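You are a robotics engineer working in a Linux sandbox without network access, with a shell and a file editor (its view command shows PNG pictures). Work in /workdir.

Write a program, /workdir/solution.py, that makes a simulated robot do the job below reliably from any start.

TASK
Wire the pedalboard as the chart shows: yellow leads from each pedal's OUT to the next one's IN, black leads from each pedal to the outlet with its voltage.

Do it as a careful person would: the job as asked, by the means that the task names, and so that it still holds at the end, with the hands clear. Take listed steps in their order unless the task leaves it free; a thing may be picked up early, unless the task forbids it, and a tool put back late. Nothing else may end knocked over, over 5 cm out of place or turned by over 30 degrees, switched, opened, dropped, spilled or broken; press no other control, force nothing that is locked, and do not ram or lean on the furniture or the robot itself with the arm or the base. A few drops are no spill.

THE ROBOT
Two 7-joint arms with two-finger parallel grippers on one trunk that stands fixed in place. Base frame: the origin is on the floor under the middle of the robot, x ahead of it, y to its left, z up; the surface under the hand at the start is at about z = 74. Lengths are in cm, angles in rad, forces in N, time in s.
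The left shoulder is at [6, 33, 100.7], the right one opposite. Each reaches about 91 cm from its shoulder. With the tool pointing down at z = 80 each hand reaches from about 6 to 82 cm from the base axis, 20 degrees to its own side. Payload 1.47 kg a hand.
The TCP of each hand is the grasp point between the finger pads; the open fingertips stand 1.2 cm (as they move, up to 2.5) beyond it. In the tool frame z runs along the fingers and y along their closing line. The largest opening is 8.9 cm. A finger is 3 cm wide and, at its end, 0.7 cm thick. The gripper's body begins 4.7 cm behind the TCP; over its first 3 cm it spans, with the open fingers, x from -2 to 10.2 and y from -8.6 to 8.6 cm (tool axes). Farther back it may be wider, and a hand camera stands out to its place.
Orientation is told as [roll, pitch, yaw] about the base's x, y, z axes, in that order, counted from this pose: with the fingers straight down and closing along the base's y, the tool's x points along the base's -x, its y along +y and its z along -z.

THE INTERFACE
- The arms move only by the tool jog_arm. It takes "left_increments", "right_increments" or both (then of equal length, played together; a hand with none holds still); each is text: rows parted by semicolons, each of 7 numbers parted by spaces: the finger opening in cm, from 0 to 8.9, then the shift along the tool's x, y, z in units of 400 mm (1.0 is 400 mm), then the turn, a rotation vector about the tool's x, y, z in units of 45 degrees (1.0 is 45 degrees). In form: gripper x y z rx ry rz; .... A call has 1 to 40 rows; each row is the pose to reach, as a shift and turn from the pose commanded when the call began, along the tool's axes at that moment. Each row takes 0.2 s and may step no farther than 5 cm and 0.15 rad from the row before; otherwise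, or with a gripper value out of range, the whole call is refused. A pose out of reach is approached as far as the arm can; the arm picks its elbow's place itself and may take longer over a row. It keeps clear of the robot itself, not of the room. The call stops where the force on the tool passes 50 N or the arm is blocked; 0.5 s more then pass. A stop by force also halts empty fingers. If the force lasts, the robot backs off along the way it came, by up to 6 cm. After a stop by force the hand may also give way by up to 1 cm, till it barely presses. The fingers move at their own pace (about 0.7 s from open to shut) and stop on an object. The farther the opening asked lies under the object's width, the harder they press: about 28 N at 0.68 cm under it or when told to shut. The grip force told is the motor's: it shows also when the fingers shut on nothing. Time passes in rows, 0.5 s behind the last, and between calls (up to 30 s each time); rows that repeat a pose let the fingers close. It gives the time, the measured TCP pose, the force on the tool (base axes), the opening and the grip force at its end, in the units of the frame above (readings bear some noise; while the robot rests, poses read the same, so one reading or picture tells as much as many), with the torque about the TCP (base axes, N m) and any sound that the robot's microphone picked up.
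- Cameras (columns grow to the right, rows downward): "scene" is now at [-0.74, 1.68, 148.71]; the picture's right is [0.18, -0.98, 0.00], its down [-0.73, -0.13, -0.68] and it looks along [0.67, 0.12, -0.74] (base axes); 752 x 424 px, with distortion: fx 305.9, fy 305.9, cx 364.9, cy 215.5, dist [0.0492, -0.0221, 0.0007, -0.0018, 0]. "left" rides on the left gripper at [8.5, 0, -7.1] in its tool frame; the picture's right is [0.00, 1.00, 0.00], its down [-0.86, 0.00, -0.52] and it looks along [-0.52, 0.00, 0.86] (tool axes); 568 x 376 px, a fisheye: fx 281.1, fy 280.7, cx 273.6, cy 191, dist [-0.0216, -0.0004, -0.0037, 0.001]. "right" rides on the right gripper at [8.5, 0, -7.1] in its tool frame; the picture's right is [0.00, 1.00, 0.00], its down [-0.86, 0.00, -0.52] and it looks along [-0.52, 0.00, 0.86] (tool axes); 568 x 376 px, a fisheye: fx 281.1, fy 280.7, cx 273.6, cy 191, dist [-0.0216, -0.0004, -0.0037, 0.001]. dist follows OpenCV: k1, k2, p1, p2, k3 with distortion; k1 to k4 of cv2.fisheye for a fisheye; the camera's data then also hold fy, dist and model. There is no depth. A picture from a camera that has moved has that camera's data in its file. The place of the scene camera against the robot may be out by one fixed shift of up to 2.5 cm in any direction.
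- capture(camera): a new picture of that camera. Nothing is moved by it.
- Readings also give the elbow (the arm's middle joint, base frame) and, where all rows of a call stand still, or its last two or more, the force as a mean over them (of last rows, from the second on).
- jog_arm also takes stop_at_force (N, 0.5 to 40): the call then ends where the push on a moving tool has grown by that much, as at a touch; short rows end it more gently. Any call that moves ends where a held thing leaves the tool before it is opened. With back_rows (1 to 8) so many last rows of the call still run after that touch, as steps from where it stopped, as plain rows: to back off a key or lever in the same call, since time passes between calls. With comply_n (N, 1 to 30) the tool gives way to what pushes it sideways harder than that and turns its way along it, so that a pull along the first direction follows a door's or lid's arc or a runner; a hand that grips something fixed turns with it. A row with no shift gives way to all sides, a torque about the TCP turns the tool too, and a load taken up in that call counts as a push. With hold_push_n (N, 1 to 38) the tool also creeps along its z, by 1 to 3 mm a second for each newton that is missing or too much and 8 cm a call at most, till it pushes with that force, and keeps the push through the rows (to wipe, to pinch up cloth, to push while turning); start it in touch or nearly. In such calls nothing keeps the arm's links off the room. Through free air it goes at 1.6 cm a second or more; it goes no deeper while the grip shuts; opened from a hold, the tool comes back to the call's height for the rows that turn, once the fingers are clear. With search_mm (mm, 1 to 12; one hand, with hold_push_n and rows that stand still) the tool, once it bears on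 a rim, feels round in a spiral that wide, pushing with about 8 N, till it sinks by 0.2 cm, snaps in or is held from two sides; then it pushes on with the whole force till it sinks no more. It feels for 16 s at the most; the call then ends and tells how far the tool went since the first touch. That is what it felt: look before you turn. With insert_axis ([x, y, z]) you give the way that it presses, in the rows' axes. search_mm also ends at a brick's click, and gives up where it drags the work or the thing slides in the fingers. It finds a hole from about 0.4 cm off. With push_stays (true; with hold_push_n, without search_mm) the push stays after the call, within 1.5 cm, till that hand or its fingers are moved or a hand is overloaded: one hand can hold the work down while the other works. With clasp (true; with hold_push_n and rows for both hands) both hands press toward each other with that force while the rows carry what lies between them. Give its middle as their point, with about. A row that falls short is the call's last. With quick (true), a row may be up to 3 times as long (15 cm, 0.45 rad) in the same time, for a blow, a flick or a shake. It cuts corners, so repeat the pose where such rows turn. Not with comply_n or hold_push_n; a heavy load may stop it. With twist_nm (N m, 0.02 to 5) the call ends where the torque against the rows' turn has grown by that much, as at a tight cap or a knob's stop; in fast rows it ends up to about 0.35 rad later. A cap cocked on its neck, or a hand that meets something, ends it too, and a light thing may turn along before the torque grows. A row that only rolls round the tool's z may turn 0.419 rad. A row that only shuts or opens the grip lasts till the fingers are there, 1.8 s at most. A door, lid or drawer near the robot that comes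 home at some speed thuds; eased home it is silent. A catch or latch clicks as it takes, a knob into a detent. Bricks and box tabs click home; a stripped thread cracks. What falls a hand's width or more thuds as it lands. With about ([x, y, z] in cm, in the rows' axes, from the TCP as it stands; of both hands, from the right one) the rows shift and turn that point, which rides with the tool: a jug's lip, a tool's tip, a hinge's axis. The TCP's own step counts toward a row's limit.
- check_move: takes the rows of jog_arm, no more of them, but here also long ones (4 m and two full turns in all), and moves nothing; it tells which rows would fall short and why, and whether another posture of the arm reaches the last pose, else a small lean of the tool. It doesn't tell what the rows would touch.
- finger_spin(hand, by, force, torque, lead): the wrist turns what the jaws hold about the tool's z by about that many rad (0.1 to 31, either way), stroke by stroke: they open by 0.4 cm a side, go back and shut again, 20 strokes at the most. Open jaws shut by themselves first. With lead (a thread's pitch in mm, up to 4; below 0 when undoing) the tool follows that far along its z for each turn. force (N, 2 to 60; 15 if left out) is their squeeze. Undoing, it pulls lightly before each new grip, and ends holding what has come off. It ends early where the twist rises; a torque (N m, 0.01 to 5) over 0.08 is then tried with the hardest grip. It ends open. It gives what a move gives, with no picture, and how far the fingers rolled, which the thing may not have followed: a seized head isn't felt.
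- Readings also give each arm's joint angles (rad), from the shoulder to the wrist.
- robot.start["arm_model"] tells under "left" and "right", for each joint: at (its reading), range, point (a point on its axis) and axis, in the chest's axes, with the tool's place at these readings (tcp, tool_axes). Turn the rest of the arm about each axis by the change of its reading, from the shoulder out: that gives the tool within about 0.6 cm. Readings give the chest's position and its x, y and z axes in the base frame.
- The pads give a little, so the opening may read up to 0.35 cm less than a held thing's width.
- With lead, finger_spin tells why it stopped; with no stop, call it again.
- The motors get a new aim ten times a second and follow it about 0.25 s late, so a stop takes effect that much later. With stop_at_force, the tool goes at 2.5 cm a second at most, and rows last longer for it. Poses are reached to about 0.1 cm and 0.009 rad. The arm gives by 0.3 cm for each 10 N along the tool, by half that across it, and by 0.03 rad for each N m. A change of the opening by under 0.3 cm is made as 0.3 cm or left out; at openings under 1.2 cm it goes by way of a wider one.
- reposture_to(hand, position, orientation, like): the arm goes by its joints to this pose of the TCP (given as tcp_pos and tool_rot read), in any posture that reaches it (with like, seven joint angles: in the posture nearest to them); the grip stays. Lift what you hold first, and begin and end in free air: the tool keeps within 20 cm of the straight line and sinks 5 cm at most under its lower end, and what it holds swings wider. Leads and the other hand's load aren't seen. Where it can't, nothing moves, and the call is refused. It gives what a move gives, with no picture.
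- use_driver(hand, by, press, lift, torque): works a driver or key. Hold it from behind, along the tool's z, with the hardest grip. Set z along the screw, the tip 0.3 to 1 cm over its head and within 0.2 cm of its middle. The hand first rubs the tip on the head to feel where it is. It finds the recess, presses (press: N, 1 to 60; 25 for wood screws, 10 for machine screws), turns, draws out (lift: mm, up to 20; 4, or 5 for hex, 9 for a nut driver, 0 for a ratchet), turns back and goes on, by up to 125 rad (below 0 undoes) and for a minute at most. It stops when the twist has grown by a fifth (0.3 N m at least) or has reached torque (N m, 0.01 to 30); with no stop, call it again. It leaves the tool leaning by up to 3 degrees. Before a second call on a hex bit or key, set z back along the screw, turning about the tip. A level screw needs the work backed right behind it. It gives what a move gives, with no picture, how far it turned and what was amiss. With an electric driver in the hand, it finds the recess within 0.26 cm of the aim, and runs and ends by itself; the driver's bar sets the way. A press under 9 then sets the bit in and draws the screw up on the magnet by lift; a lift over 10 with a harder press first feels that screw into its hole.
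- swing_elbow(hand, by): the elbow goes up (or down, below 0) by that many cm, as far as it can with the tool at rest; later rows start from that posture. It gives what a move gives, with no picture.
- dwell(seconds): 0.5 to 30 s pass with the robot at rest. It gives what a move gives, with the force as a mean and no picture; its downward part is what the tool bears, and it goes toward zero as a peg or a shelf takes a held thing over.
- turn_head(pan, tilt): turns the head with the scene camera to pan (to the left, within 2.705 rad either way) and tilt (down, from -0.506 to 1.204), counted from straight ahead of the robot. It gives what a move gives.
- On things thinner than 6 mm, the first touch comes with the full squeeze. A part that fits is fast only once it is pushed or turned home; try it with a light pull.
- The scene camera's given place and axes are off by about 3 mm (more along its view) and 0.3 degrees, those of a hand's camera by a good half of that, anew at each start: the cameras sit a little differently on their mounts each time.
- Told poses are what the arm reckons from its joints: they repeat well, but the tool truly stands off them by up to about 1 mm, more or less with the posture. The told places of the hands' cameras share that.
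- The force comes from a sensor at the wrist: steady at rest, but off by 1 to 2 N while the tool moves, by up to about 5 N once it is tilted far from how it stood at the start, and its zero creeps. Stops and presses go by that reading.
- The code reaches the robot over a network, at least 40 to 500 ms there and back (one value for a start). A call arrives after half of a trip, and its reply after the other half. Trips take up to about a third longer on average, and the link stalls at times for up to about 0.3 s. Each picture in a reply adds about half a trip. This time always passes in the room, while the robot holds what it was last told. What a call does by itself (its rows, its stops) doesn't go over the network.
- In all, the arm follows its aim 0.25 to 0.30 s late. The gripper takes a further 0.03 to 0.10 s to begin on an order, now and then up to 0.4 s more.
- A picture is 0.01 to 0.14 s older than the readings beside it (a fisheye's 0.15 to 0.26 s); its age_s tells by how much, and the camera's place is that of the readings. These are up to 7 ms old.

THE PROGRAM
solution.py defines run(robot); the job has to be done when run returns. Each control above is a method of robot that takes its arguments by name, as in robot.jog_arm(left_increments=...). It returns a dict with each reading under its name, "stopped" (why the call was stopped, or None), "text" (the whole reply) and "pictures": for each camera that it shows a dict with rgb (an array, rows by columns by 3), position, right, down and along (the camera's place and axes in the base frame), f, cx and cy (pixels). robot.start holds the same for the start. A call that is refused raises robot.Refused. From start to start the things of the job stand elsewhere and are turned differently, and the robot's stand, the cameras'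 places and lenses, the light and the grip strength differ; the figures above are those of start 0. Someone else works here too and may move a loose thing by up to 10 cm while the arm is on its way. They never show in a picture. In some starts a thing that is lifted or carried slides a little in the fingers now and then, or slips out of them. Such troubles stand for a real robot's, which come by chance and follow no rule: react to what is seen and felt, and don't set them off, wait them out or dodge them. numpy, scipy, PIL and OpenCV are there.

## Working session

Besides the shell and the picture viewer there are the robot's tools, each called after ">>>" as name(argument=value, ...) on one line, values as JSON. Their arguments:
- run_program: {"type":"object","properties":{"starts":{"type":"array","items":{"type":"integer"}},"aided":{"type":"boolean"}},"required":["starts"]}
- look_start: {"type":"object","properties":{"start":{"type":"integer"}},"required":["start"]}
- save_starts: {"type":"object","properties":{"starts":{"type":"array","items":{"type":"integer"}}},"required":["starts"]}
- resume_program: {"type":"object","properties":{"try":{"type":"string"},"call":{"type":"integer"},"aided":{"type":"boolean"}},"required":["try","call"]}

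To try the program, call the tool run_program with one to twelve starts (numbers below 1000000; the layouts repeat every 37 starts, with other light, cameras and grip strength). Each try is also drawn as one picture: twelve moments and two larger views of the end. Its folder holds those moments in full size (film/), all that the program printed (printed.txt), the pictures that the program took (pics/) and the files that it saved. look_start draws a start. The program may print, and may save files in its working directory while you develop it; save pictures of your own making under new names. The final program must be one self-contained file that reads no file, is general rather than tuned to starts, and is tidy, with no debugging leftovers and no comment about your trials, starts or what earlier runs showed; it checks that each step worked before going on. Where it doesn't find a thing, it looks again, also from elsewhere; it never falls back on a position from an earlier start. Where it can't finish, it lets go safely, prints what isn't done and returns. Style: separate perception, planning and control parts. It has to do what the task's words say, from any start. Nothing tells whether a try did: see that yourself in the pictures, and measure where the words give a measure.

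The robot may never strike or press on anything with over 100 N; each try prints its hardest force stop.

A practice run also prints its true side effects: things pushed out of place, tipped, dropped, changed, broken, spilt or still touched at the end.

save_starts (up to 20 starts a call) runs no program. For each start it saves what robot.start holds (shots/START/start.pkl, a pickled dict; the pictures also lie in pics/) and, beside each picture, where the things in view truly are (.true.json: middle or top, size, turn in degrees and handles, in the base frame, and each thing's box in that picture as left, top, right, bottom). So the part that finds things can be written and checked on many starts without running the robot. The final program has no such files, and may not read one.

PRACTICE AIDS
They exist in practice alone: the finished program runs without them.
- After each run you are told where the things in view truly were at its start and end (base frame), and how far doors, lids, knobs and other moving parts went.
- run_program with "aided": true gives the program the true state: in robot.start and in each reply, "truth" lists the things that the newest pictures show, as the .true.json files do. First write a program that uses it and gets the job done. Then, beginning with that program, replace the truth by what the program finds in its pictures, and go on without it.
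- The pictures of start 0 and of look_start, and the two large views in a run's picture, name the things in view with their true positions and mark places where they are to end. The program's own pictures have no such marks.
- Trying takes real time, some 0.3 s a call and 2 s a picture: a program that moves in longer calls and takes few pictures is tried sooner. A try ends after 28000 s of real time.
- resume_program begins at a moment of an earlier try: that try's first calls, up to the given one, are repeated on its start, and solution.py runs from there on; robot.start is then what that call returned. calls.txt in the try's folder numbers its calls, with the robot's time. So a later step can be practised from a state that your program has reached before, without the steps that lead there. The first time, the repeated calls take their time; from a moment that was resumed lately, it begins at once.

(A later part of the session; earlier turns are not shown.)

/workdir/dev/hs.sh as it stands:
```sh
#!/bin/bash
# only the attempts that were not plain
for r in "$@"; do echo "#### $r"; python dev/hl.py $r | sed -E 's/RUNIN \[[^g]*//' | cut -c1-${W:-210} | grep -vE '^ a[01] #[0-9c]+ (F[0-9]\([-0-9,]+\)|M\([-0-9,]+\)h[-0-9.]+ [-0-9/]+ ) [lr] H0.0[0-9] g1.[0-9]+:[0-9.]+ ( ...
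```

View /workdir/v/b.png

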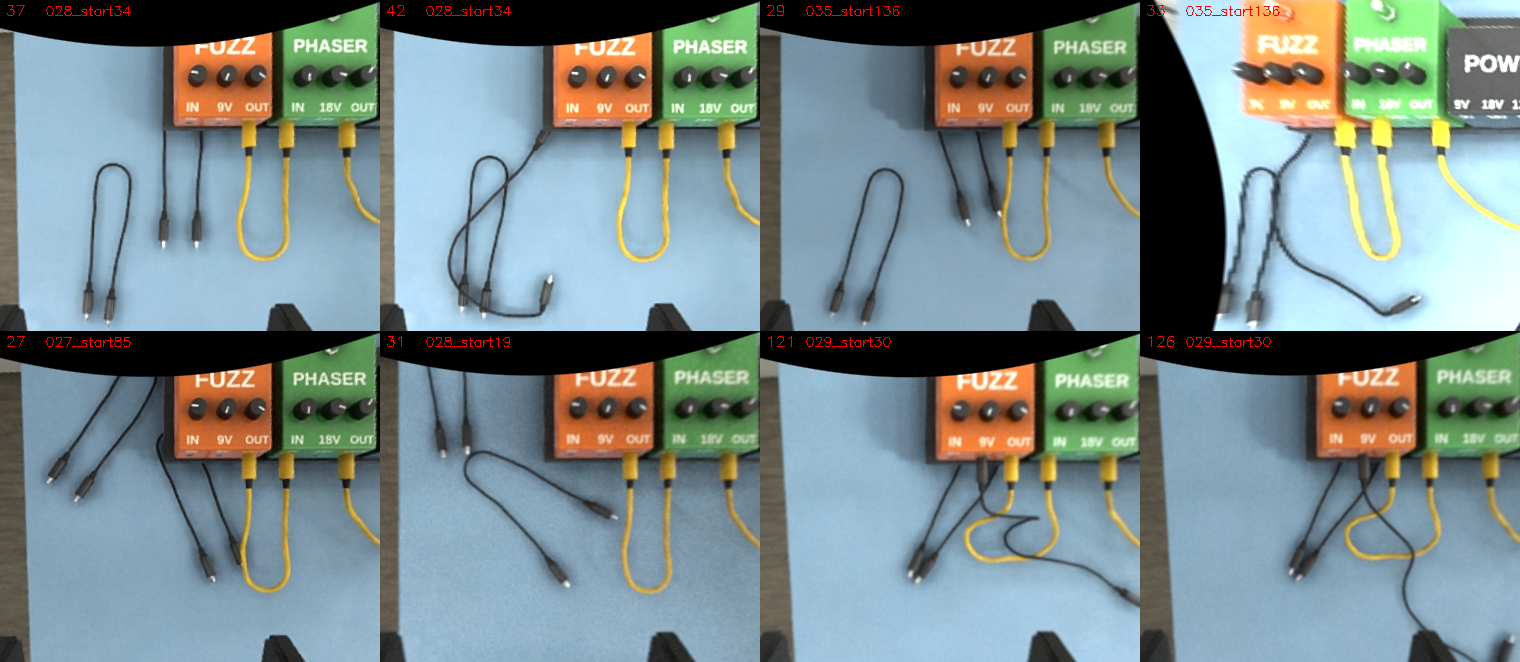

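View /workdir/v/a.png

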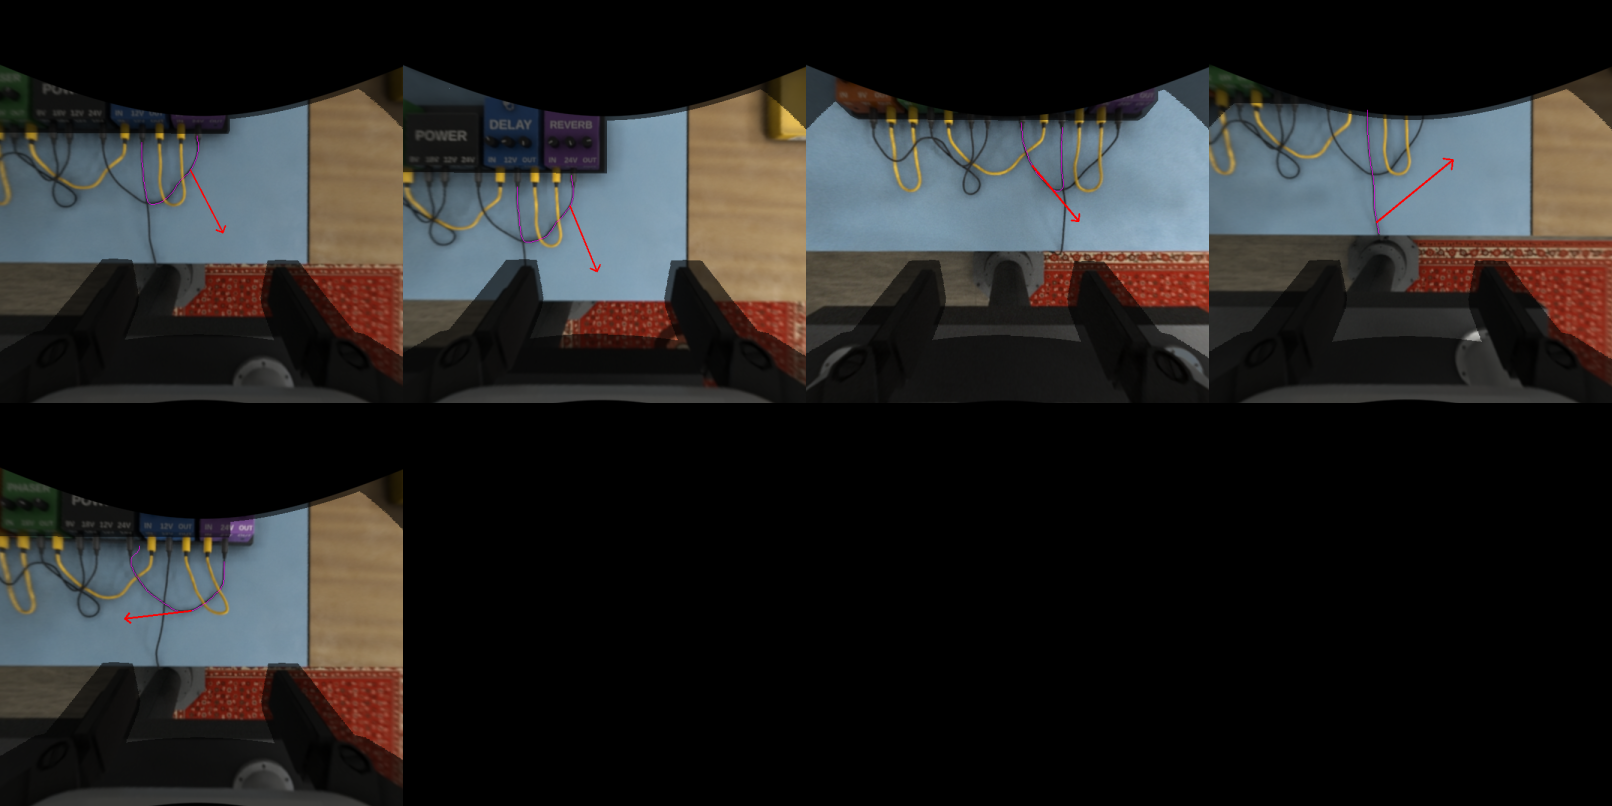

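```bash
cd /workdir; dev/ln.sh 037_start130 549 625 170 | head -150; cat src/10_view.py
```

```text
 550 r travel0 t1190 [47.29 -25.23 99.57] err [0.02 -0.07 0.07] h-0.00/-0.00 tilt0.327 F [0.1 -0.6 -0.1] gap 8.88 
 [shot 23 call 551]
 MATES 31.50 expected 0 []
 552 r travel0 t1193 [35.93 -52.01 103.7] err [-0.06 0. 0.] h-0.50/-0.50 tilt0.204 F [-0.1 -0.5 -0.3] gap 8.88 
 553 l travel0 t1196 [36.35 0.83 99.54] err [-0.02 -0.05 0.04] h-0.01/-0.00 tilt0.331 F [-1.9 0.5 -0.5] gap 8.88 
 [shot 24 call 554]
 MATES 31.50 expected 0 []
 555 l travel0 t1199 [36. 52.02 103.71] err [0.01 0.03 0.01] h0.50/0.50 tilt0.199 F [-2. 0.6 -0.5] gap 8.88 
 556 r travel0 t1202 [33.3 -17.07 99.52] err [0. 0.03 0.02] h-0.01/-0.00 tilt0.332 F [0.5 -0.8 -0.4] gap 8.88 
 [shot 25 call 557]
 MATES 26.50 expected 0 [([-9.0, 8.3], -1.9, 0.67, 407.2, -4.0)]
 grasp None
TUG ('right', array([-11.95, -16.8]), array([-11.43, -22.24]), np.float64(2.513505200003138), np.float64(1.9157005703400087), np.float64(7.127814853988922), 0.0, '')
 558 r travel0 t1208 [47.37 -13.95 93.02] err [0.01 0.02 0.02] h2.51/2.51 tilt-0.002 F [0. -0.2 -0.1] gap 8.88 
 559 r jog3 t1209 [47.4 -13.94 83.53] err [0.04 0.03 0.03] h2.51/2.51 tilt0.005 F [0.3 -0.8 0.] gap 2.20 
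 [shot 26 call 560]
 SHIFT [0.03 0.04 -0.]
 561 r jog3 t1211 [47.37 -13.96 78.34] err [-0.02 -0.03 -0.01] h2.51/2.51 tilt-0.004 F [-0.1 -0.6 0.1] gap 2.16 
 562 r jog4 t1213 [47.46 -13.9 77.3] err [0.07 0.03 0.95] h2.51/2.51 tilt-0.003 F [1.6 -0.7 0.9] gap 2.20 SAF
 563 r jog1 t1214 [47.34 -13.92 77.28] err [-0.12 -0.02 -0.02] h2.51/2.51 tilt0.000 F [0.9 -0.3 0.2] gap 0.00 
 564 r jog19 t1219 [47.94 -19.39 77.] err [0.08 0.01 0.1] h1.92/1.92 tilt0.002 F [1.5 2.4 0.8] gap 0.00 saf 
 565 r jog1 t1220 [48.15 -19.16 77.11] err [0.21 0.23 0.11] h1.92/1.92 tilt-0.003 F [4.1 4.2 1.5] gap 3.52 
 566 r jog3 t1222 [48.14 -19.15 86.01] err [-0.01 0.01 -0.49] h1.92/1.92 tilt0.002 F [8.9 6.8 -8.3] gap 3.40 
 567 r jog4 t1224 [47.95 -19.17 92.33] err [-0.2 -0.01 -0.67] h1.91/1.92 tilt0.005 F [7.9 8.3 -18.4] gap 8.48 
LINK ('DELAY 12V', 'POWER 12V') attempt 5 empty ['POWER 12V']
 568 r jog2 t1225 [47.94 -19.19 93.02] err [-0.01 -0.02 0.02] h1.91/1.91 tilt0.003 F [5.9 6.3 -16.4] gap 8.53 
 569 r travel0 t1228 [39.3 -20.08 99.51] err [0.01 0.05 0.01] h-0.00/-0.00 tilt0.330 F [0.5 -0.6 -0.3] gap 8.88 
 [shot 27 call 570]
 MATES 35.50 expected 0 [([-1.6, -27.7], 0.1, 0.76, 13.4, 11.6), ([-1.4, 2.6], 0.0, 0.72, 54.3, -1.6), ([-1.6, 10.9], 0.1, 0.63, 81.3, -26.1)]
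 grasp None
TUG ('right', array([-7.46, -27.84]), array([-14.11, -27.27]), np.float64(3.1336049612810584), np.float64(1.9157005703400105), np.float64(2.2197170456654343), 0.0, '')
 571 r travel0 t1236 [51.82 -25.06 93.01] err [0.01 -0.04 0.01] h3.13/3.13 tilt-0.002 F [0.1 -0.4 -0.2] gap 8.88 
 572 r jog3 t1238 [51.79 -24.92 83.46] err [-0.02 0.1 -0.04] h3.13/3.13 tilt0.004 F [0. -0.8 -0.4] gap 2.20 
 [shot 28 call 573]
 SHIFT [0.01 0.85 -0.]
 574 r jog1 t1240 [51.8 -24.17 83.48] err [-0.01 0. -0.02] h3.13/3.13 tilt0.002 F [0.1 -0.6 0.1] gap 2.20 
 [shot 29 call 575]
 SHIFT [-0. -0.2 0.]
 576 r jog3 t1242 [51.82 -24.43 78.37] err [0.01 -0.06 0.02] h3.13/3.13 tilt-0.002 F [0. -0.6 0.] gap 2.20 
 577 r jog5 t1244 [51.87 -24.31 76.5] err [0.06 0.06 0.15] h3.13/3.13 tilt-0.004 F [-0.7 -1.1 2.6] gap 2.20 saf 
 578 r jog1 t1244 [51.81 -24.36 76.38] err [-0.06 -0.05 -0.12] h3.13/3.13 tilt-0.004 F [0.2 -0.1 0.3] gap 0.12 
 579 r jog23 t1246 [51.81 -24.37 77.38] err [6.65 0.05 0.48] h3.13/1.92 tilt-0.004 F [-0.7 -0.6 -2.9] gap 0.08 SAF
 580 r jog1 t1248 [51.85 -24.4 77.49] err [0.04 -0.03 0.11] h3.13/3.13 tilt-0.003 F [0.5 -1.2 -0.2] gap 3.48 
 581 r jog3 t1249 [51.85 -24.38 86.53] err [0. 0.02 0.03] h3.13/3.13 tilt-0.005 F [-0.2 -0.3 -0.4] gap 3.48 
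 582 r jog4 t1251 [51.85 -24.38 93.02] err [0. 0.02 0.02] h3.13/3.13 tilt-0.002 F [-0.1 -0.2 -0.2] gap 8.88 
LINK ('DELAY 12V', 'POWER 12V') attempt 6 empty ['POWER 12V']
 583 r travel0 t1256 [39.3 -20.12 99.54] err [0.01 0.01 0.04] h-0.00/-0.00 tilt0.332 F [0.3 -0.4 -0.4] gap 8.88 
 [shot 30 call 584]
 MATES 35.50 expected 0 [([-1.6, -27.8], 0.1, 0.76, 13.8, 11.2)]
 grasp None
TUG ('right', array([-4.36, -27.95]), array([-6.86, -34.92]), np.float64(0.05082893967115121), np.float64(-1.179308883135083), np.float64(3.0118916046925124), 0.45, 'PLUG
 585 r travel0 t1260 [54.94 -25.18 92.94] err [0.03 -0.04 -0.06] h0.05/0.05 tilt0.447 F [-0.1 -0.5 -0.3] gap 8.88 
 586 r jog3 t1262 [54.91 -25.13 83.58] err [0. 0.01 0.08] h0.05/0.05 tilt0.450 F [0.3 -0.3 0.3] gap 2.16 
 [shot 31 call 587]
 SHIFT None
 588 r jog1 t1263 [54.86 -25.1 86.48] err [-0.05 0.03 -0.02] h0.05/0.05 tilt0.452 F [0.2 -0.6 -0.6] gap 2.16 
 589 r jog4 t1265 [54.88 -25.13 93.01] err [-0.03 0. 0.01] h0.05/0.05 tilt0.451 F [0.2 -0.4 -0.4] gap 8.88 
LINK ('DELAY 12V', 'POWER 12V') attempt 7 empty ['POWER 12V']
 590 r travel0 t1267 [39.29 -20.12 99.49] err [0. 0.01 -0.01] h-0.00/-0.00 tilt0.332 F [0.4 -0.4 -0.2] gap 8.88 
 [shot 32 call 591]
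 MATES 35.50 expected 0 [([-1.5, -27.8], 0.1, 0.76, 13.7, 11.3), ([-0.8, 0.5], 1.7, 0.66, 29.7, -4.6), ([-1.8, 10.9], 0.1, 0.61, 59.1, -14.9)]
 grasp None
TUG ('right', array([-7.28, -27.98]), array([-18.66, -27.24]), np.float64(3.134029028184335), np.float64(1.5666347199411437), np.float64(1.9128393063667444), 0.0, '')
 592 r travel0 t1275 [52.01 -25.15 93.03] err [0.02 0.01 0.03] h3.14/3.13 tilt0.000 F [-0.2 -0.1 -0.3] gap 8.88 
 593 r jog3 t1276 [51.98 -25.11 83.43] err [-0.01 0.05 -0.07] h3.13/3.13 tilt0.002 F [0.3 -0.4 0.] gap 2.20 
 [shot 33 call 594]
 SHIFT [0.01 0.9 -0.]
 595 r jog1 t1278 [51.96 -24.26 83.56] err [-0.04 -0. 0.06] h3.13/3.13 tilt0.002 F [-0.1 -0.3 -0.1] gap 2.20 
 [shot 34 call 596]
 SHIFT [-0. -0.2 0.]
 597 r jog3 t1280 [52.06 -24.49 78.29] err [0.07 -0.03 -0.06] h3.13/3.13 tilt-0.005 F [0.1 -0.6 -0.1] gap 2.20 
 598 r jog4 t1282 [51.99 -24.51 76.46] err [-0. -0.05 0.11] h3.13/3.13 tilt0.004 F [0. -1. 1.1] gap 2.20 saf 
 599 r jog1 t1283 [51.99 -24.51 76.34] err [0. 0. -0.12] h3.13/3.13 tilt0.004 F [0.1 -0.3 -0.1] gap 0.00 
 600 r jog32 t1285 [51.93 -24.44 77.26] err [11.32 -0.06 0.36] h3.14/1.57 tilt0.001 F [-1.9 0.5 -2.] gap 0.00 SAF
 601 r jog1 t1286 [51.99 -24.47 77.34] err [0.06 -0.03 0.08] h3.14/3.14 tilt0.002 F [0.4 -1.1 0.] gap 3.48 
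 602 r jog3 t1288 [51.96 -24.46 86.47] err [-0.03 0.01 -0.03] h3.14/3.14 tilt0.002 F [0.1 -0.5 -0.3] gap 3.48 
 603 r jog4 t1289 [51.98 -24.46 93.1] err [-0.01 0.01 0.1] h3.14/3.14 tilt0.002 F [0.4 -0.5 -0.2] gap 8.88 
LINK ('DELAY 12V', 'POWER 12V') attempt 8 empty ['POWER 12V']
 604 r travel0 t1294 [39.28 -20.13 99.51] err [-0.01 -0. 0.01] h-0.00/-0.00 tilt0.330 F [0.3 -0.7 -0.1] gap 8.88 
 [shot 35 call 605]
 MATES 35.50 expected 0 [([-1.5, -27.8], 0.0, 0.76, 13.9, 11.1)]
 grasp None
TUG ('right', array([-15.57, -19.88]), array([-18.56, -16.91]), np.float64(-1.414103516937928), np.float64(-1.7948694193999342), np.float64(3.7796972433798306), 0.0, '')
 606 r travel0 t1299 [43.75 -17. 92.97] err [0.02 0.03 -0.03] h-1.42/-1.41 tilt-0.004 F [-0.3 -0.3 -0.4] gap 8.88 
 607 r jog3 t1301 [43.74 -17.09 83.51] err [0.01 -0.06 0.01] h-1.41/-1.41 tilt0.003 F [0. -0.7 -0.7] gap 2.16 
 [shot 36 call 608]
 SHIFT [0. 0. 0.]
 609 r jog3 t1303 [43.73 -17.03 78.35] err [-0. -0. 0.] h-1.41/-1.41 tilt0.003 F [0.1 -0.1 -0.3] gap 2.16 
 610 r jog5 t1305 [43.76 -17.03 76.43] err [0.03 -0. 0.08] h-1.41/-1.41 tilt-0.004 F [0.1 -0.3 0.2] gap 2.16 SAF
 611 r jog1 t1306 [43.77 -17.03 76.44] err [0.01 0. 0.01] h-1.41/-1.41 tilt-0.005 F [0.4 -0.2 0.] gap 0.24 
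 612 r jog18 t1310 [42.14 -15.18 78.65] err [1.39 -1.14 1.75] h-1.68/-1.79 tilt0.005 F [2.1 -1.5 0.2] gap 0.24 SAF
 613 r jog1 t1311 [42.01 -15.08 78.66] err [-0.13 0.1 0.01] h-1.68/-1.68 tilt0.007 F [-0.1 -0.2 -0.2] gap 3.52 
 614 r jog2 t1313 [42.05 -15.09 86.5] err [0.04 -0.01 0.] h-1.68/-1.68 tilt0.007 F [0.4 -0.1 -0.1] gap 3.52 
 615 r jog4 t1315 [41.95 -15.17 92.99] err [-0.06 -0.09 -0.01] h-1.67/-1.68 tilt0.007 F [-0.1 -0.4 -0.5] gap 8.88 
LINK ('DELAY 12V', 'POWER 12V') attempt 9 empty ['POWER 12V']
 616 r travel0 t1318 [52.96 -9.07 93.] err [0.03 -0. 0.] h-0.00/-0.00 tilt0.100 F [-0.2 -0.3 -0.4] gap 8.88 
 617 r jog2 t1319 [52.86 -9.09 86.56] err [-0.07 -0.02 -0.01] h-0.00/-0.00 tilt0.100 F [0. -0.2 -0.3] gap 2.08 
 [shot 37 call 618]
BOARD None None
ANEW DELAY 12V False
 619 r jog1 t1322 [52.87 -9.08 86.57] err [0.01 0.01 0.01] h-0.00/-0.00 tilt0.100 F [0. -0.2 -0.4] gap 1.80 
 620 r jog4 t1324 [52.86 -9.08 93.] err [-0.01 0. 0.] h-0.00/-0.00 tilt0.100 F [-0.2 -0.4 -0.4] gap 8.88 
LINK ('DELAY 12V', 'POWER 12V') attempt 10 empty ['POWER 12V']
 621 r travel0 t1326 [39.28 -20.12 99.53] err [-0.01 0.01 0.03] h-0.01/-0.00 tilt0.330 F [0.1 -0.5 -0.5] gap 8.88 
 [shot 38 call 622]
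 MATES 35.50 expected 0 [([-1.6, -27.6], -0.0, 0.76, 14.9, 10.1)]
 grasp None
TUG ('right', array([-16.55, -17.09]), array([-19.18, -10.53]), np.float64(1.3444061016029174), np.float64(-0.7529078559593199), np.float64(4.430066864811299), 0.0, '')
 623 r travel0 t1331 [42.84 -14.19 92.99] err [0.08 0.04 -0.01] h1.34/1.34 tilt-0.004 F [0.1 -0.3 -0.2] gap 8.88 
 624 r jog3 t1332 [42.75 -14.27 83.45] err [-0.01 -0.04 -0.05] h1.35/1.34 tilt0.005 F [-0.3 -0.7 0.3] gap 2.16 
 [shot 39 call 625]
 SHIFT [0.24 -0.06 -0.]
# ------------------------------------------------------------------ perception


def box_corners(xs, ys, zs):
    return np.array(list(itertools.product(xs, ys, zs)), float)


def box_edges(corners, count=12):
    """Points on all lines between the corners, as a fisheye bends them."""
    share = np.linspace(0, 1, count)[:, None]
    return np.concatenate([a + share * (b - a) for a, b in itertools.combinations(corners, 2)])


class View:
    """One picture of a hand camera that sits setback behind its told place, with the hand's pose at the time."""

    def __init__(self, picture, tcp, axes, gap, setback=0.0):
        self.rgb = np.asarray(picture['rgb'], np.float32)
        self.tcp, self.axes, self.gap, self.setback = tcp, axes, gap, setback
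        u, _, vt = np.linalg.svd(np.array([picture['right'], picture['down'], picture['along']], float).T)
        self.rotation = u @ vt
        self.position = np.array(picture['position'], float) - setback * self.rotation[:, 2]
        self.focal = np.array([picture['f'], picture.get('fy', picture['f'])])
        self.centre = np.array([picture['cx'], picture['cy']])
        self.dist = np.array(picture['dist'], float)

    def _lens(self, theta):
        k, t2 = self.dist, theta * theta
        return 1 + t2 * (k[0] + t2 * (k[1] + t2 * (k[2] + t2 * k[3])))

    def project(self, points):
        q = (points - self.position) @ self.rotation
        off = np.hypot(q[..., 0], q[..., 1]) + 1e-9
        theta = np.minimum(np.arctan2(off, q[..., 2]), 1.5)
        return q[..., :2] * (theta * self._lens(theta) / off)[..., None] * self.focal + self.centre

    def flatten(self, points, z):
        """Where these points seem to lie on the level plane at z."""
        way = points - self.position
        return self.position + way * ((z - self.position[2]) / way[..., 2])[..., None]

    def sample(self, points, image=None):
        pixels = self.project(points).astype(np.float32)
        return cv2.remap(self.rgb if image is None else image, pixels[..., 0], pixels[..., 1], cv2.INTER_LINEAR)

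    def open_pixels(self):
        """The part of the picture inside the lens's circle that the gripper leaves free."""
        rows, columns = np.indices(self.rgb.shape[:2])
        free = (np.hypot(columns - self.centre[0], rows - self.centre[1]) < 1.0 * self.focal[0]).astype(np.uint8)
        half = self.gap / 2
        tip = FINGER_REACH - 1.3 * (max(self.gap - 3.0, 0.0) / (WIDE - 3.0)) ** 2
        parts = [box_corners((-2, 2.8), (-6, 6), (-7, -4.7))]
        for side in (-1, 1):
            parts.append(box_corners((-PAD_HALF, PAD_HALF), (side * half, side * (half + 1.3)), (tip - 4.2, tip)))
            parts.append(np.concatenate([
                box_corners((-1.3, 1.3), (side * half, side * (half + 1.9)), (tip - 3.9,)),
                box_corners((-1.3, 1.3), (side * half * 0.5, side * (half * 0.8 + 4.8)), (tip - 6.3, -6))]))
        for corners in parts:
            pixels = self.project(self.tcp + box_edges(corners, 4) @ self.axes.T)
            cv2.fillConvexPoly(free, cv2.convexHull(np.round(pixels).astype(np.int32)), 0)
        return cv2.erode(free, np.ones((11, 11), np.uint8), borderValue=0).astype(np.float32)


def level_grid(x0, x1, y0, y1, z, scale):
    xs, ys = np.arange(x0, x1, 1 / scale), np.arange(y0, y1, 1 / scale)
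    return np.stack(np.broadcast_arrays(xs[:, None], ys[None, :], z), -1)


def white_balance(view):
    """The channel gains that give the table top, which fills much of this view, its usual colour."""
    grid = level_grid(40, 60, view.position[1] - 20, view.position[1] + 20, TABLE_Z, 2)
    colours = view.sample(grid)[view.sample(grid, view.open_pixels()) > 0.99] + 1
    casts = np.log(colours / colours[:, 1:2] / TABLE_COLOUR)
    top = (abs(casts).max(1) < 0.35) & (colours[:, 1] > 0.7 * np.percentile(colours[:, 1], 70))
    return np.exp(-np.median(casts[top], 0)).astype(np.float32) if top.sum() > 100 else np.ones(3, np.float32)


def case_colours(rgb):
    """For each pedal, where this image has the colour of its case."""
    hue, saturation, value = cv2.split(cv2.cvtColor(rgb / 255, cv2.COLOR_RGB2HSV))
    return [(abs((hue - pedal[3] + 180) % 360 - 180) < spread) & (saturation > least) & (value > 0.12)
            for pedal, spread, least in zip(PEDALS, (12, 30, 18, 25), (0.62, 0.35, 0.62, 0.35))]


def spot_board(views):
    """The board's rough pose from the colours of the pedals' tops, or None."""
    scale = 2
    grid = level_grid(30, 105, -50, 70, TABLE_Z + PEDAL_RISE, scale)
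    cases = np.any([case_colours(view.sample(grid)) for view in views], axis=0).astype(np.float32)
    cases = [cv2.blur(case, (9 * scale + 1, 12 * scale + 1)) for case in cases]
    best, board = 1.2, None
    for heading in np.radians(np.arange(-30, 31, 1.5)):
        total = 0
        for case, pedal in zip(cases, PEDALS):
            dx, dy, _ = Board(0, 0, heading).point(5.5, pedal[2]) * scale
            total = total + cv2.warpAffine(case, np.float32([[1, 0, -dy], [0, 1, -dx]]), case.shape[::-1])
        total = cv2.GaussianBlur(total, (0, 0), 1.5)
        cell = np.unravel_index(total.argmax(), total.shape)
        if total[cell] > best:
            best, board = total[cell], Board(*grid[cell][:2], heading)
    return board


def pedal_outline(middle, camera_u, camera_v):
    """Places on a pedal's outline as seen from there: u, v, rise and the way out."""
    places = []
    for v in middle + np.linspace(-3.2, 3.2, 5):
        places += [(0.0, v, PEDAL_RISE if camera_u > 0 else BOARD_RISE, -1, 0), (PEDAL_DEPTH, v, PEDAL_RISE, 1, 0)]
    for side in (-1, 1):
        if side * (camera_v - middle) < PEDAL_HALF:
            places += [(u, middle + side * PEDAL_HALF, PEDAL_RISE, 0, side) for u in (1.0, 1.8, 7.0, 8.5, 10.0)]
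    return places


def shows_moved(view, board):
    """Whether this view shows the pedals' colours beyond one side of where the board's pose has them."""
    free, out, sides = view.open_pixels(), np.array([[1.0], [2.0]]), {}
    for k, pedal in enumerate(PEDALS):
        u, v, rise, du, dv = np.transpose(pedal_outline(pedal[2], *board.local(view.position)))
        points = board.point(u + du * out, v + dv * out, rise)
        stray = case_colours(view.sample(points))[k]
        for row, column in np.argwhere(view.sample(points, free) > 0.99):
            sides.setdefault((du[column], dv[column]), []).append(stray[row, column])
    return any(len(side) >= 6 and np.mean(side) > 0.2 for side in sides.values())


def find_edges(view, board, radius):
    """Where each pedal's colour ends: the places on the outlines, each with how far out the edge shows."""
    steps = np.arange(-radius - 0.6, radius + 0.6, 0.02)
    out, along = np.meshgrid(steps, np.linspace(-0.6, 0.6, 9))
    frame, edges = np.ones(view.rgb.shape[:2], np.float32), []
    for _, _, middle, hue in PEDALS:
        colour = view.rgb @ np.float32(np.cos(np.radians(hue - np.array([0, 120, 240]))) / 1.5)
        for u, v, rise, du, dv in pedal_outline(middle, *board.local(view.position)):
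            strip = board.point(u + du * out + dv * along, v + dv * out + du * along, rise)
            profile = np.percentile(view.sample(strip, colour), 65, axis=0)
            shown = ndimage.minimum_filter1d(view.sample(strip, frame).min(0) > 0.99, 41) & (abs(steps) < radius)
            drop = -12.5 * ndimage.gaussian_filter1d(profile, 5, order=1) * shown
            inside = ndimage.uniform_filter1d(profile, 25, origin=12)[drop.argmax()]
            if inside > 8 and drop.max() > max(6, 0.3 * inside):
                edges.append((u, v, rise, du, dv, steps[drop.argmax()]))
    return np.reshape(edges, (-1, 6)).T


def fit_board(view, board):
    """The board's pose and the camera's setback that fit the pedals' outlines, given a rough pose; else None."""
    for radius in (2.5, 0.8):
        u, v, rise, du, dv, out = find_edges(view, board, radius)
        if len(out) < 5:
            return None
        camera_u, camera_v = board.local(view.position)
        outward = np.outer(du, ahead(board.heading)) + np.outer(dv, ahead(board.heading + np.pi / 2))
        slope = (du * (u - camera_u) + dv * (v - camera_v)) / (view.position[2] - TABLE_Z - rise)
        effect = np.c_[du, dv, dv * u - du * v, (outward + np.outer(slope, UP)) @ view.rotation[:, 2]]
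        fit = least_squares(lambda q: np.r_[(effect @ q - out) / (1 + slope ** 2), q[2], 0.1 * q[3]], np.zeros(4),
                            loss='cauchy', f_scale=0.07, x_scale=[1, 1, 0.05, 1])
        board = Board(*board.point(*fit.x[:2])[:2], board.heading + fit.x[2])
    good = abs(fit.fun[:-2]) < 0.2
    return (board, view.setback + fit.x[3]) if good[du != 0].sum() >= 3 and good[dv != 0].sum() >= 2 else None
```

```bash
cd /workdir; head -c 1500 runs/035_start130/calls.txt; echo; ls runs/035_start130/pics | head -5; ls runs/035_start130/pics | wc -l; cat runs/035_start130/pics/$(ls runs/035_start130/pics | grep json | head -1); echo; cat src/40_control.py; W=260 dev/hs.sh $(ls runs | grep -E '^(029|031|035)_') | grep -E -A1 'notwin' | head -70
```

```text
1 3.5 s reposture_to
2 7.7 s reposture_to
3 8.0 s capture
4 9.9 s reposture_to
5 12.2 s reposture_to
6 12.5 s capture
7 15.1 s reposture_to
8 17.8 s reposture_to
9 18.1 s capture
10 20.8 s reposture_to
11 21.0 s capture
12 24.9 s reposture_to
13 27.0 s jog_arm
14 27.3 s capture
15 29.0 s jog_arm
16 30.7 s jog_arm
17 31.9 s jog_arm
18 32.2 s capture
19 36.2 s jog_arm
20 45.0 s jog_arm
21 45.3 s capture
22 48.0 s reposture_to
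23 49.5 s jog_arm
24 51.4 s jog_arm
25 54.2 s jog_arm
26 55.3 s jog_arm
27 57.8 s jog_arm
28 61.2 s jog_arm
29 62.7 s jog_arm
30 63.9 s jog_arm
31 65.2 s jog_arm
32 66.4 s jog_arm
33 67.7 s jog_arm
34 69.2 s jog_arm
35 70.6 s jog_arm
36 72.2 s jog_arm
37 73.7 s jog_arm
38 75.4 s jog_arm
39 76.6 s jog_arm
40 78.2 s jog_arm
41 80.8 s reposture_to
42 82.8 s reposture_to
43 83.1 s capture
44 87.0 s reposture_to
45 88.4 s jog_arm
46 88.7 s capture
47 90.4 s jog_arm
48 92.0 s jog_arm
49 93.6 s jog_arm
50 93.9 s capture
51 98.0 s jog_arm
52 103.6 s jog_arm
53 103.9 s capture
54 107.5 s reposture_to
55 109.7 s jog_arm
56 111.6 s jog_arm
57 114.6 s jog_arm
58 115.8 s jog_arm
59 118.3 s jog_arm
60 121.5 s jog_arm
61 123.0 s jog_arm
62 124.2 s jog_arm
63 125.5 s jog_arm
64 126.7 s jog_arm
65 128.0 s jog_arm
66 129.2 s jog_arm
67 130.5 s jog_arm
68 131.8 s jog_arm
69 133.3 s jog_arm
70 134.7 s jog_arm
71 136.3 s jog_arm
72 137.6 s jog_arm
73 139.2 s jog_arm
74 141.1 s jog_arm
75 143.6 s jog_arm
76 146.9 s reposture_to
77 148.8 s reposture_to
78 152.2 s reposture_to
79
000_left.json
000_left.png
000_right.json
000_right.png
000_scene.json
230
{"position": [35.28, 15.11, 112.04], "right": [-0.0011, 1.0, -0.0026], "down": [0.8556, 0.0023, 0.5176], "along": [0.5176, -0.0016, -0.8556], "f": 281.1, "cx": 273.6, "cy": 191.0, "fy": 280.7, "dist": [-0.0216, -0.0004, -0.0037, 0.001], "model": "fisheye", "age_s": 0.202}
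# --------------------------------------------------------------------- control


class Arm:
    """One arm with its gripper and its camera; what the robot hears goes into the shared set of sounds."""
    MOST_ROWS, MOST_TURN = 40, 0.14

    def __init__(self, robot, hand, sounds):
        self.robot, self.hand, self.sounds = robot, hand, sounds
        self.side = 1 if hand == 'left' else -1
        self.shoulder = np.array(robot.start['chest position']) + [6.0, 33.0 * self.side, 0.0]
        self.reading, self.opening = robot.start, WIDE
        self.turn = -np.pi * self.side
        self.sightings, self.setbacks, self.gains = [0.0], [0.0], None
        self.aim, self.rest = None, 0.0

    def read(self, name):
        return np.array(self.reading[f'{self.hand}_{name}'], float)

    def listen(self, reply):
        self.sounds.update(sound for sound in ('snap', 'pop') if sound in str(reply.get('heard')))
        return reply

    @property
    def axes(self):
        return tool_axes(self.read('tool_rot'))

    @property
    def pose(self):
        """The measured pose; its heading counts whole turns of the wrist."""
        x = self.axes[:, 0]
        return Pose(self.read('tcp_pos'), self.turn + wrap(bearing(x) - self.turn), np.arcsin(x[2]))

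    @property
    def gap(self):
        return float(self.read('finger_gap'))

    @property
    def stopped(self):
        return bool(self.reading.get('stopped'))

    @property
    def camera_bias(self):
        """How far to the side of the fingers' middle this camera shows the plugs held there."""
        return float(np.median(self.sightings))

    def look(self):
        """A new view, in the white balance of this camera's first one."""
        picture = self.listen(self.robot.capture(camera=self.hand))['pictures'][self.hand]
        keep(self, picture)  #DEV
        view = View(picture, self.read('tcp_pos'), self.axes, self.gap, np.median(self.setbacks))
        self.gains = white_balance(view) if self.gains is None else self.gains
        view.rgb = view.rgb * self.gains
        return view

    def play(self, targets, **options):
        """Play one row for each target (place, axes); True unless the call was stopped."""
        at, axes = self.aim or (self.read('tcp_pos'), self.axes)
        rows = []
        for place, turned in targets:
            shift = axes.T @ (place - at) / 40
            turn = Rotation.from_matrix(axes.T @ turned).as_rotvec() / (np.pi / 4)
            rows.append(' '.join(f'{value:.6f}' for value in (self.opening, *shift, *turn)))
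        self.reading = self.listen(self.robot.jog_arm(**{f'{self.hand}_increments': '; '.join(rows)}, **options))
        self.aim = None
        return not self.stopped

    def jog(self, poses, **options):
        """Play one row for each pose; True unless the call was stopped."""
        whole = self.play([(pose.at, pose.axes) for pose in poses], **options)
        at, heading = self.read('tcp_pos'), bearing(self.axes[:, 0])
        self.turn = min(poses, key=lambda p: np.linalg.norm(p.at - at) + 10 * abs(wrap(p.heading - heading))).heading
        told(self, 'jog', len(poses), poses[-1], options)  #DEV
        return whole

    def nudge(self, shift, turn=np.zeros(3), shares=(1.0, 1.0)):
        """Shift and turn the aim, which a loaded arm falls short of; True unless the call was stopped."""
        at, axes = self.aim or (self.read('tcp_pos'), self.axes)
        aims = [(at + share * shift, Rotation.from_rotvec(share * turn).as_matrix() @ axes) for share in shares]
        if self.play(aims):
            self.aim = aims[-1]
        told(self, 'nudge', len(aims), Pose(aims[-1][0], 0.0), {})  #DEV
        return bool(self.aim)

    def relax(self):
        """Stop pushing, and stay in place."""
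        if self.aim:
            self.jog([self.pose.moved(share * (self.aim[0] - self.pose.at)) for share in (0.5, 0.0, 0.0)])

    def move(self, *waypoints, opening=None, step=4.0, **options):
        """Go through the waypoints in straight lines; True if the last one was reached."""
        self.opening = self.opening if opening is None else opening
        poses, last = [], self.pose
        for goal in waypoints:
            turn = np.hypot(goal.heading - last.heading, goal.tilt - last.tilt)
            count = int(np.ceil(max(np.linalg.norm(goal.at - last.at) / step, turn / self.MOST_TURN, 1)))
            poses += [last.toward(goal, k / count) for k in range(1, count + 1)]
            last = goal
        for first in range(0, len(poses), self.MOST_ROWS):
            if not self.jog(poses[first:first + self.MOST_ROWS], **options):
                return False
        return self.is_at(last)

    def is_at(self, pose, within=0.5):
        now = self.pose
        return np.linalg.norm(now.at - pose.at) < within and abs(now.heading - pose.heading) < 0.05

    def grip(self, opening):
        self.move(self.pose, opening=opening)

    def travel(self, pose):
        """Take the empty hand to a pose well above the table, with the elbow up and the wrist unwound."""
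        azimuth = bearing(pose.at - self.shoulder)
        roll = np.clip(pose.heading - azimuth, -3.0, 3.0)
        like = [-self.side * azimuth, 0.3, 0.0, 2.0, 0.0, 0.7, self.side * roll]
        try:
            self.reading = self.listen(self.robot.reposture_to(
                hand=self.hand, position=pose.at.tolist(), like=like,
                orientation=[0.0, pose.tilt, float(wrap(pose.heading + np.pi))]))
        except self.robot.Refused as why:
            log('REFUSED', why); _CALLS[0] += 1  #DEV
            return self.move(pose)
        self.turn = pose.heading
        told(self, 'travel', 0, pose, {})  #DEV
        return self.is_at(pose)

    def settle(self, pose):
        """Take out what the last move left over, and note the force at rest."""
        for _ in range(2):
            if np.linalg.norm(self.pose.at - pose.at) > 0.1:
                self.jog([pose])
        self.rest = self.read('force')

    def lower(self, pose, force=8.0):
        """Come down to the pose, feeling over the last stretch; gives how far above it the hand ended."""
        if self.pose.at[2] > pose.at[2] + 2.5:
            self.move(pose.moved(2.0 * UP), step=2.5)
        self.move(pose, step=0.5, stop_at_force=force)
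        return self.pose.at[2] - pose.at[2]

    def come_round(self, pose, opening, run):
        """Bring the open fingers down to the pose, or so far ahead of it and then back; True if nothing bars them."""
        landing = pose.moved(run * ahead(pose.heading))
        self.move(landing.moved(5.0 * UP), landing.moved(2.0 * UP), opening=opening, step=2.5)
        if run:
            self.move(landing.moved(0.25 * UP), pose.moved(0.25 * UP), step=0.5, stop_at_force=6.0)
        return not self.stopped and self.lower(pose) < 0.3

    def withdraw(self):
        """Take the fingers straight up clear of the board, and open them wide there so that no cord stays caught."""
        pose = self.pose
        if pose.at[2] < TABLE_Z + CLEAR_RISE - 0.5:
            pose = pose.risen(CLEAR_RISE)
            self.move(pose)
        if pose.at[2] < TABLE_Z + TRAVEL_RISE - 0.5:
            self.move(pose, within_reach(self.shoulder, pose.risen(TRAVEL_RISE)), opening=WIDE, step=2.5)

    def let_go(self, kind):
        self.grip(2 * kind.radius + 0.7)
        self.withdraw()

    def touch_down(self, pose):
        """Set the shut fingers gently down at this pose; True if something bears them there."""
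        self.move(pose.moved(2.8 * UP), opening=0.0, step=2.5)
        if self.lower(pose.moved(0.5 * UP), 4.0) > 0.3:
            return False
        self.move(pose.moved(-0.7 * UP), step=0.12, stop_at_force=4.0)
        return self.stopped

    def press_down(self, backward):
        """Press with 25 to 35 N on what the fingers rest on, drawing a little backward, until relaxed."""
        way = 0.21 * (backward - ahead(self.pose.heading)) - UP
        return any(self.nudge(depth * way / np.linalg.norm(way), shares=(0.5, 1.0, 1.0)) for depth in (3.25, 2.6))

    def push_home(self, home, pin, most):
        """Push the plug on in small steps, straight and giving way to side loads, until it snaps in or sticks."""
        way = ahead(home.heading)
        for _ in range(16):
            force = self.read('force') - self.rest
            push, short = -force @ way, (home.at - self.pose.at) @ way
            log('  PUSH', short, force, self.pose.tilt - home.tilt, self.pose.heading - home.heading, self.gap, 'other', np.array(self.reading[('left' if self.side < 0 else 'right') + '_force']))  #DEV
            if 'snap' in self.sounds or short < -0.8 or push > (most if short < pin - 0.35 else 14.0):
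                break
            straighten = 0.7 * Rotation.from_matrix(home.axes @ self.axes.T).as_rotvec()
            if not self.nudge(0.4 * way + (force + push * way) / 22, straighten):
                break
        self.relax()
 a0 #35c218 F1(-21,-26)notwin l H0.00 g1.40:2.30 SETDOWN [-15. -1.]
 a1 #40c241 F1(-17,-6)notwin l H0.20 g1.40:NO
 a2 #43c254 F1(-19,-10)notwin l H0.19 g1.37:NO
 a3 #46c267 F1(-20,-11)notwin l H0.17 g1.40:NO
 a4 #49c280 F1(-20,-14)notwin l H0.19 g1.40:NO
 a5 #52c293 F1(-20,-13)notwin l H0.25 g1.37:NO
 a6 #55c306 F1(-20,-13)notwin l H0.21 g1.37:NO
 a7 #58c319 F1(-20,-13)notwin l TUG(-19,-14>-20,-19)
 a8 #60c333 F1(-21,-18)notwin l H0.23 g1.37:NO
 a9 #63c346 F1(-20,-16)notwin l H0.23 g1.40:NO
 a10 #66c359 F1(-21,-15)notwin l H0.24 g1.37:NO
 a11 #69c372 F1(-20,-14)notwin l TUG(-17,-12>-21,-6)
 a12 #71c384 F1(-20,-13)notwin l TUG(-14,-11>-14,-16)
 a13 #73c396 F1(-20,-19)notwin l H0.29 g1.37:NO
 a14 #76c409 F1(-20,-19)notwin l H0.27 g1.37:NO
 a15 #79c422 F1(-20,-19)notwin l TUG(-18,-20>-14,-24)
== DELAY 12V, POWER 12V
--
 a0 #124c690 F1(-16,-23)notwin l H0.21 
 a1 #128c706 F1(-18,-23)notwin l H0.25 g1.37:NO
 a2 #131c719 F1(-19,-23)notwin l H0.22 g1.40:NO
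 a3 #134c732 F1(-19,-22)notwin l H0.24 g1.37:NO
 a4 #137c745 F1(-20,-21)notwin l H0.26 g1.40:NO
 a5 #140c758 F1(-19,-20)notwin l TUG(-17,-16>-20,-10)
 a6 #142c772 F1(-20,-15)notwin l H0.22 g1.37:NO
 a7 #146c787 F1(-19,-14)notwin l H0.20 g1.40:NO
 a8 #151c806 F1(-19,-14)notwin l
#### 029_start28
--
 a0 #68c531 F1(-7,-21)notwin nograsp TUG(-9,-22>-11,-25)
 a1 #70c543 F1(-9,-23)notwin r H0.00 g1.20:2.19 hoist LANDING [-19. -38.] g1.20:2.26 SNAP
 a2 #74c582 M(-20,-21)h-1.4 2/23  r H0.00 g1.20:2.22 g1.20:2.32 SNAP END
--
 a4 #37c110 F1(-14,-0)notwin l Hnone
 a5 #41c121 F4(-15,1) l TUG(-13,-4>-15,-8)
--
 a9 #69c205 F1(-16,19)notwin l Hnone
 a10 #71c212 F1(-16,19)notwin l Hnone
 a11 #73c219 F1(-16,19)notwin l TUG(-14,9>-13,22)
 a12 #75c231 F2(-6,21) l Hnone
 a13 #79c242 F2(-7,22)notwin l Hnone
 a14 #83c253 F2(-7,22)notwin l Hnone
 a15 #87c264 F1(-9,37)notwin l Hnone
== PHASER OUT, DELAY IN
 a0 #90c273 F2(-7,21)notwin l Hnone
 a1 #92c280 F2(-7,21)notwin l Hnone
 a2 #94c287 F2(-7,21)notwin l TUG(-16,25>-19,20) SHIFT None
 a3 #96c294 F2(-7,21)notwin l TUG(-16,25>-19,16)
 a4 #98c306 F3(-11,-21) r H0.00 g1.40:2.03 g1.40:2.15 SNAP
--
 a0 #164c593 F1(-1,19)notwin nograsp TUG(-4,20>-10,33)
 a1 #169c611 F1(-1,20)notwin nograsp TUGNone
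 a2 #170c613 F1(-1,20)notwin nograsp TUGNone
 a3 #171c615 F1(-1,19)notwin nograsp TUG(-4,20>-11,11) STOP@628[ the held thing left the tool;]
 a4 #176c633 F1(-1,19)notwin nograsp TUG(-4,19>-13,7)
 a5 #181c651 F1(-1,19)notwin nograsp TUG(-4,19>-13,2)
 a6 #186c670 F1(-1,18)notwin l TUG(-4,18>-11,11)
 a7 #191c688 F1(-1,18)notwin nograsp TUG(-4,18>-10,20)
 a8 #196c706 F1(-1,18)notwin nograsp TUG(-4,18>-15,12)
 a9 #201c724 F1(-2,18)notwin nograsp TUG(-4,19>-18,36)
 a10 #203c736 F2(-1,18)notwin nograsp TUG(-4,18>-9,5)
 a11 #208c754 F1(-2,18)notwin nograsp TUG(-4,17>-15,12) SHIFT None
 a12 #213c767 F1(-1,18)notwin nograsp TUG(-4,17>-13,7) SHIFT None
 a13 #218c780 F1(-8,41)notwin l Hnone
 a14 #222c791 F1(-1,18)notwin nograsp TUG(-4,17>-12,3) SHIFT None
 a15 #227c804 F1(-1,18)notwin nograsp TUG(-4,17>-11,32) SHIFT None
== REVERB 24V, POWER 24V
--
 a0 #249c931 F1(-1,18)notwin nograsp TUG(-4,17>-11,19)
 a1 #254c949 F1(-1,18)notwin nograsp TUG(-4,17>-18,1) SHIFT None
```

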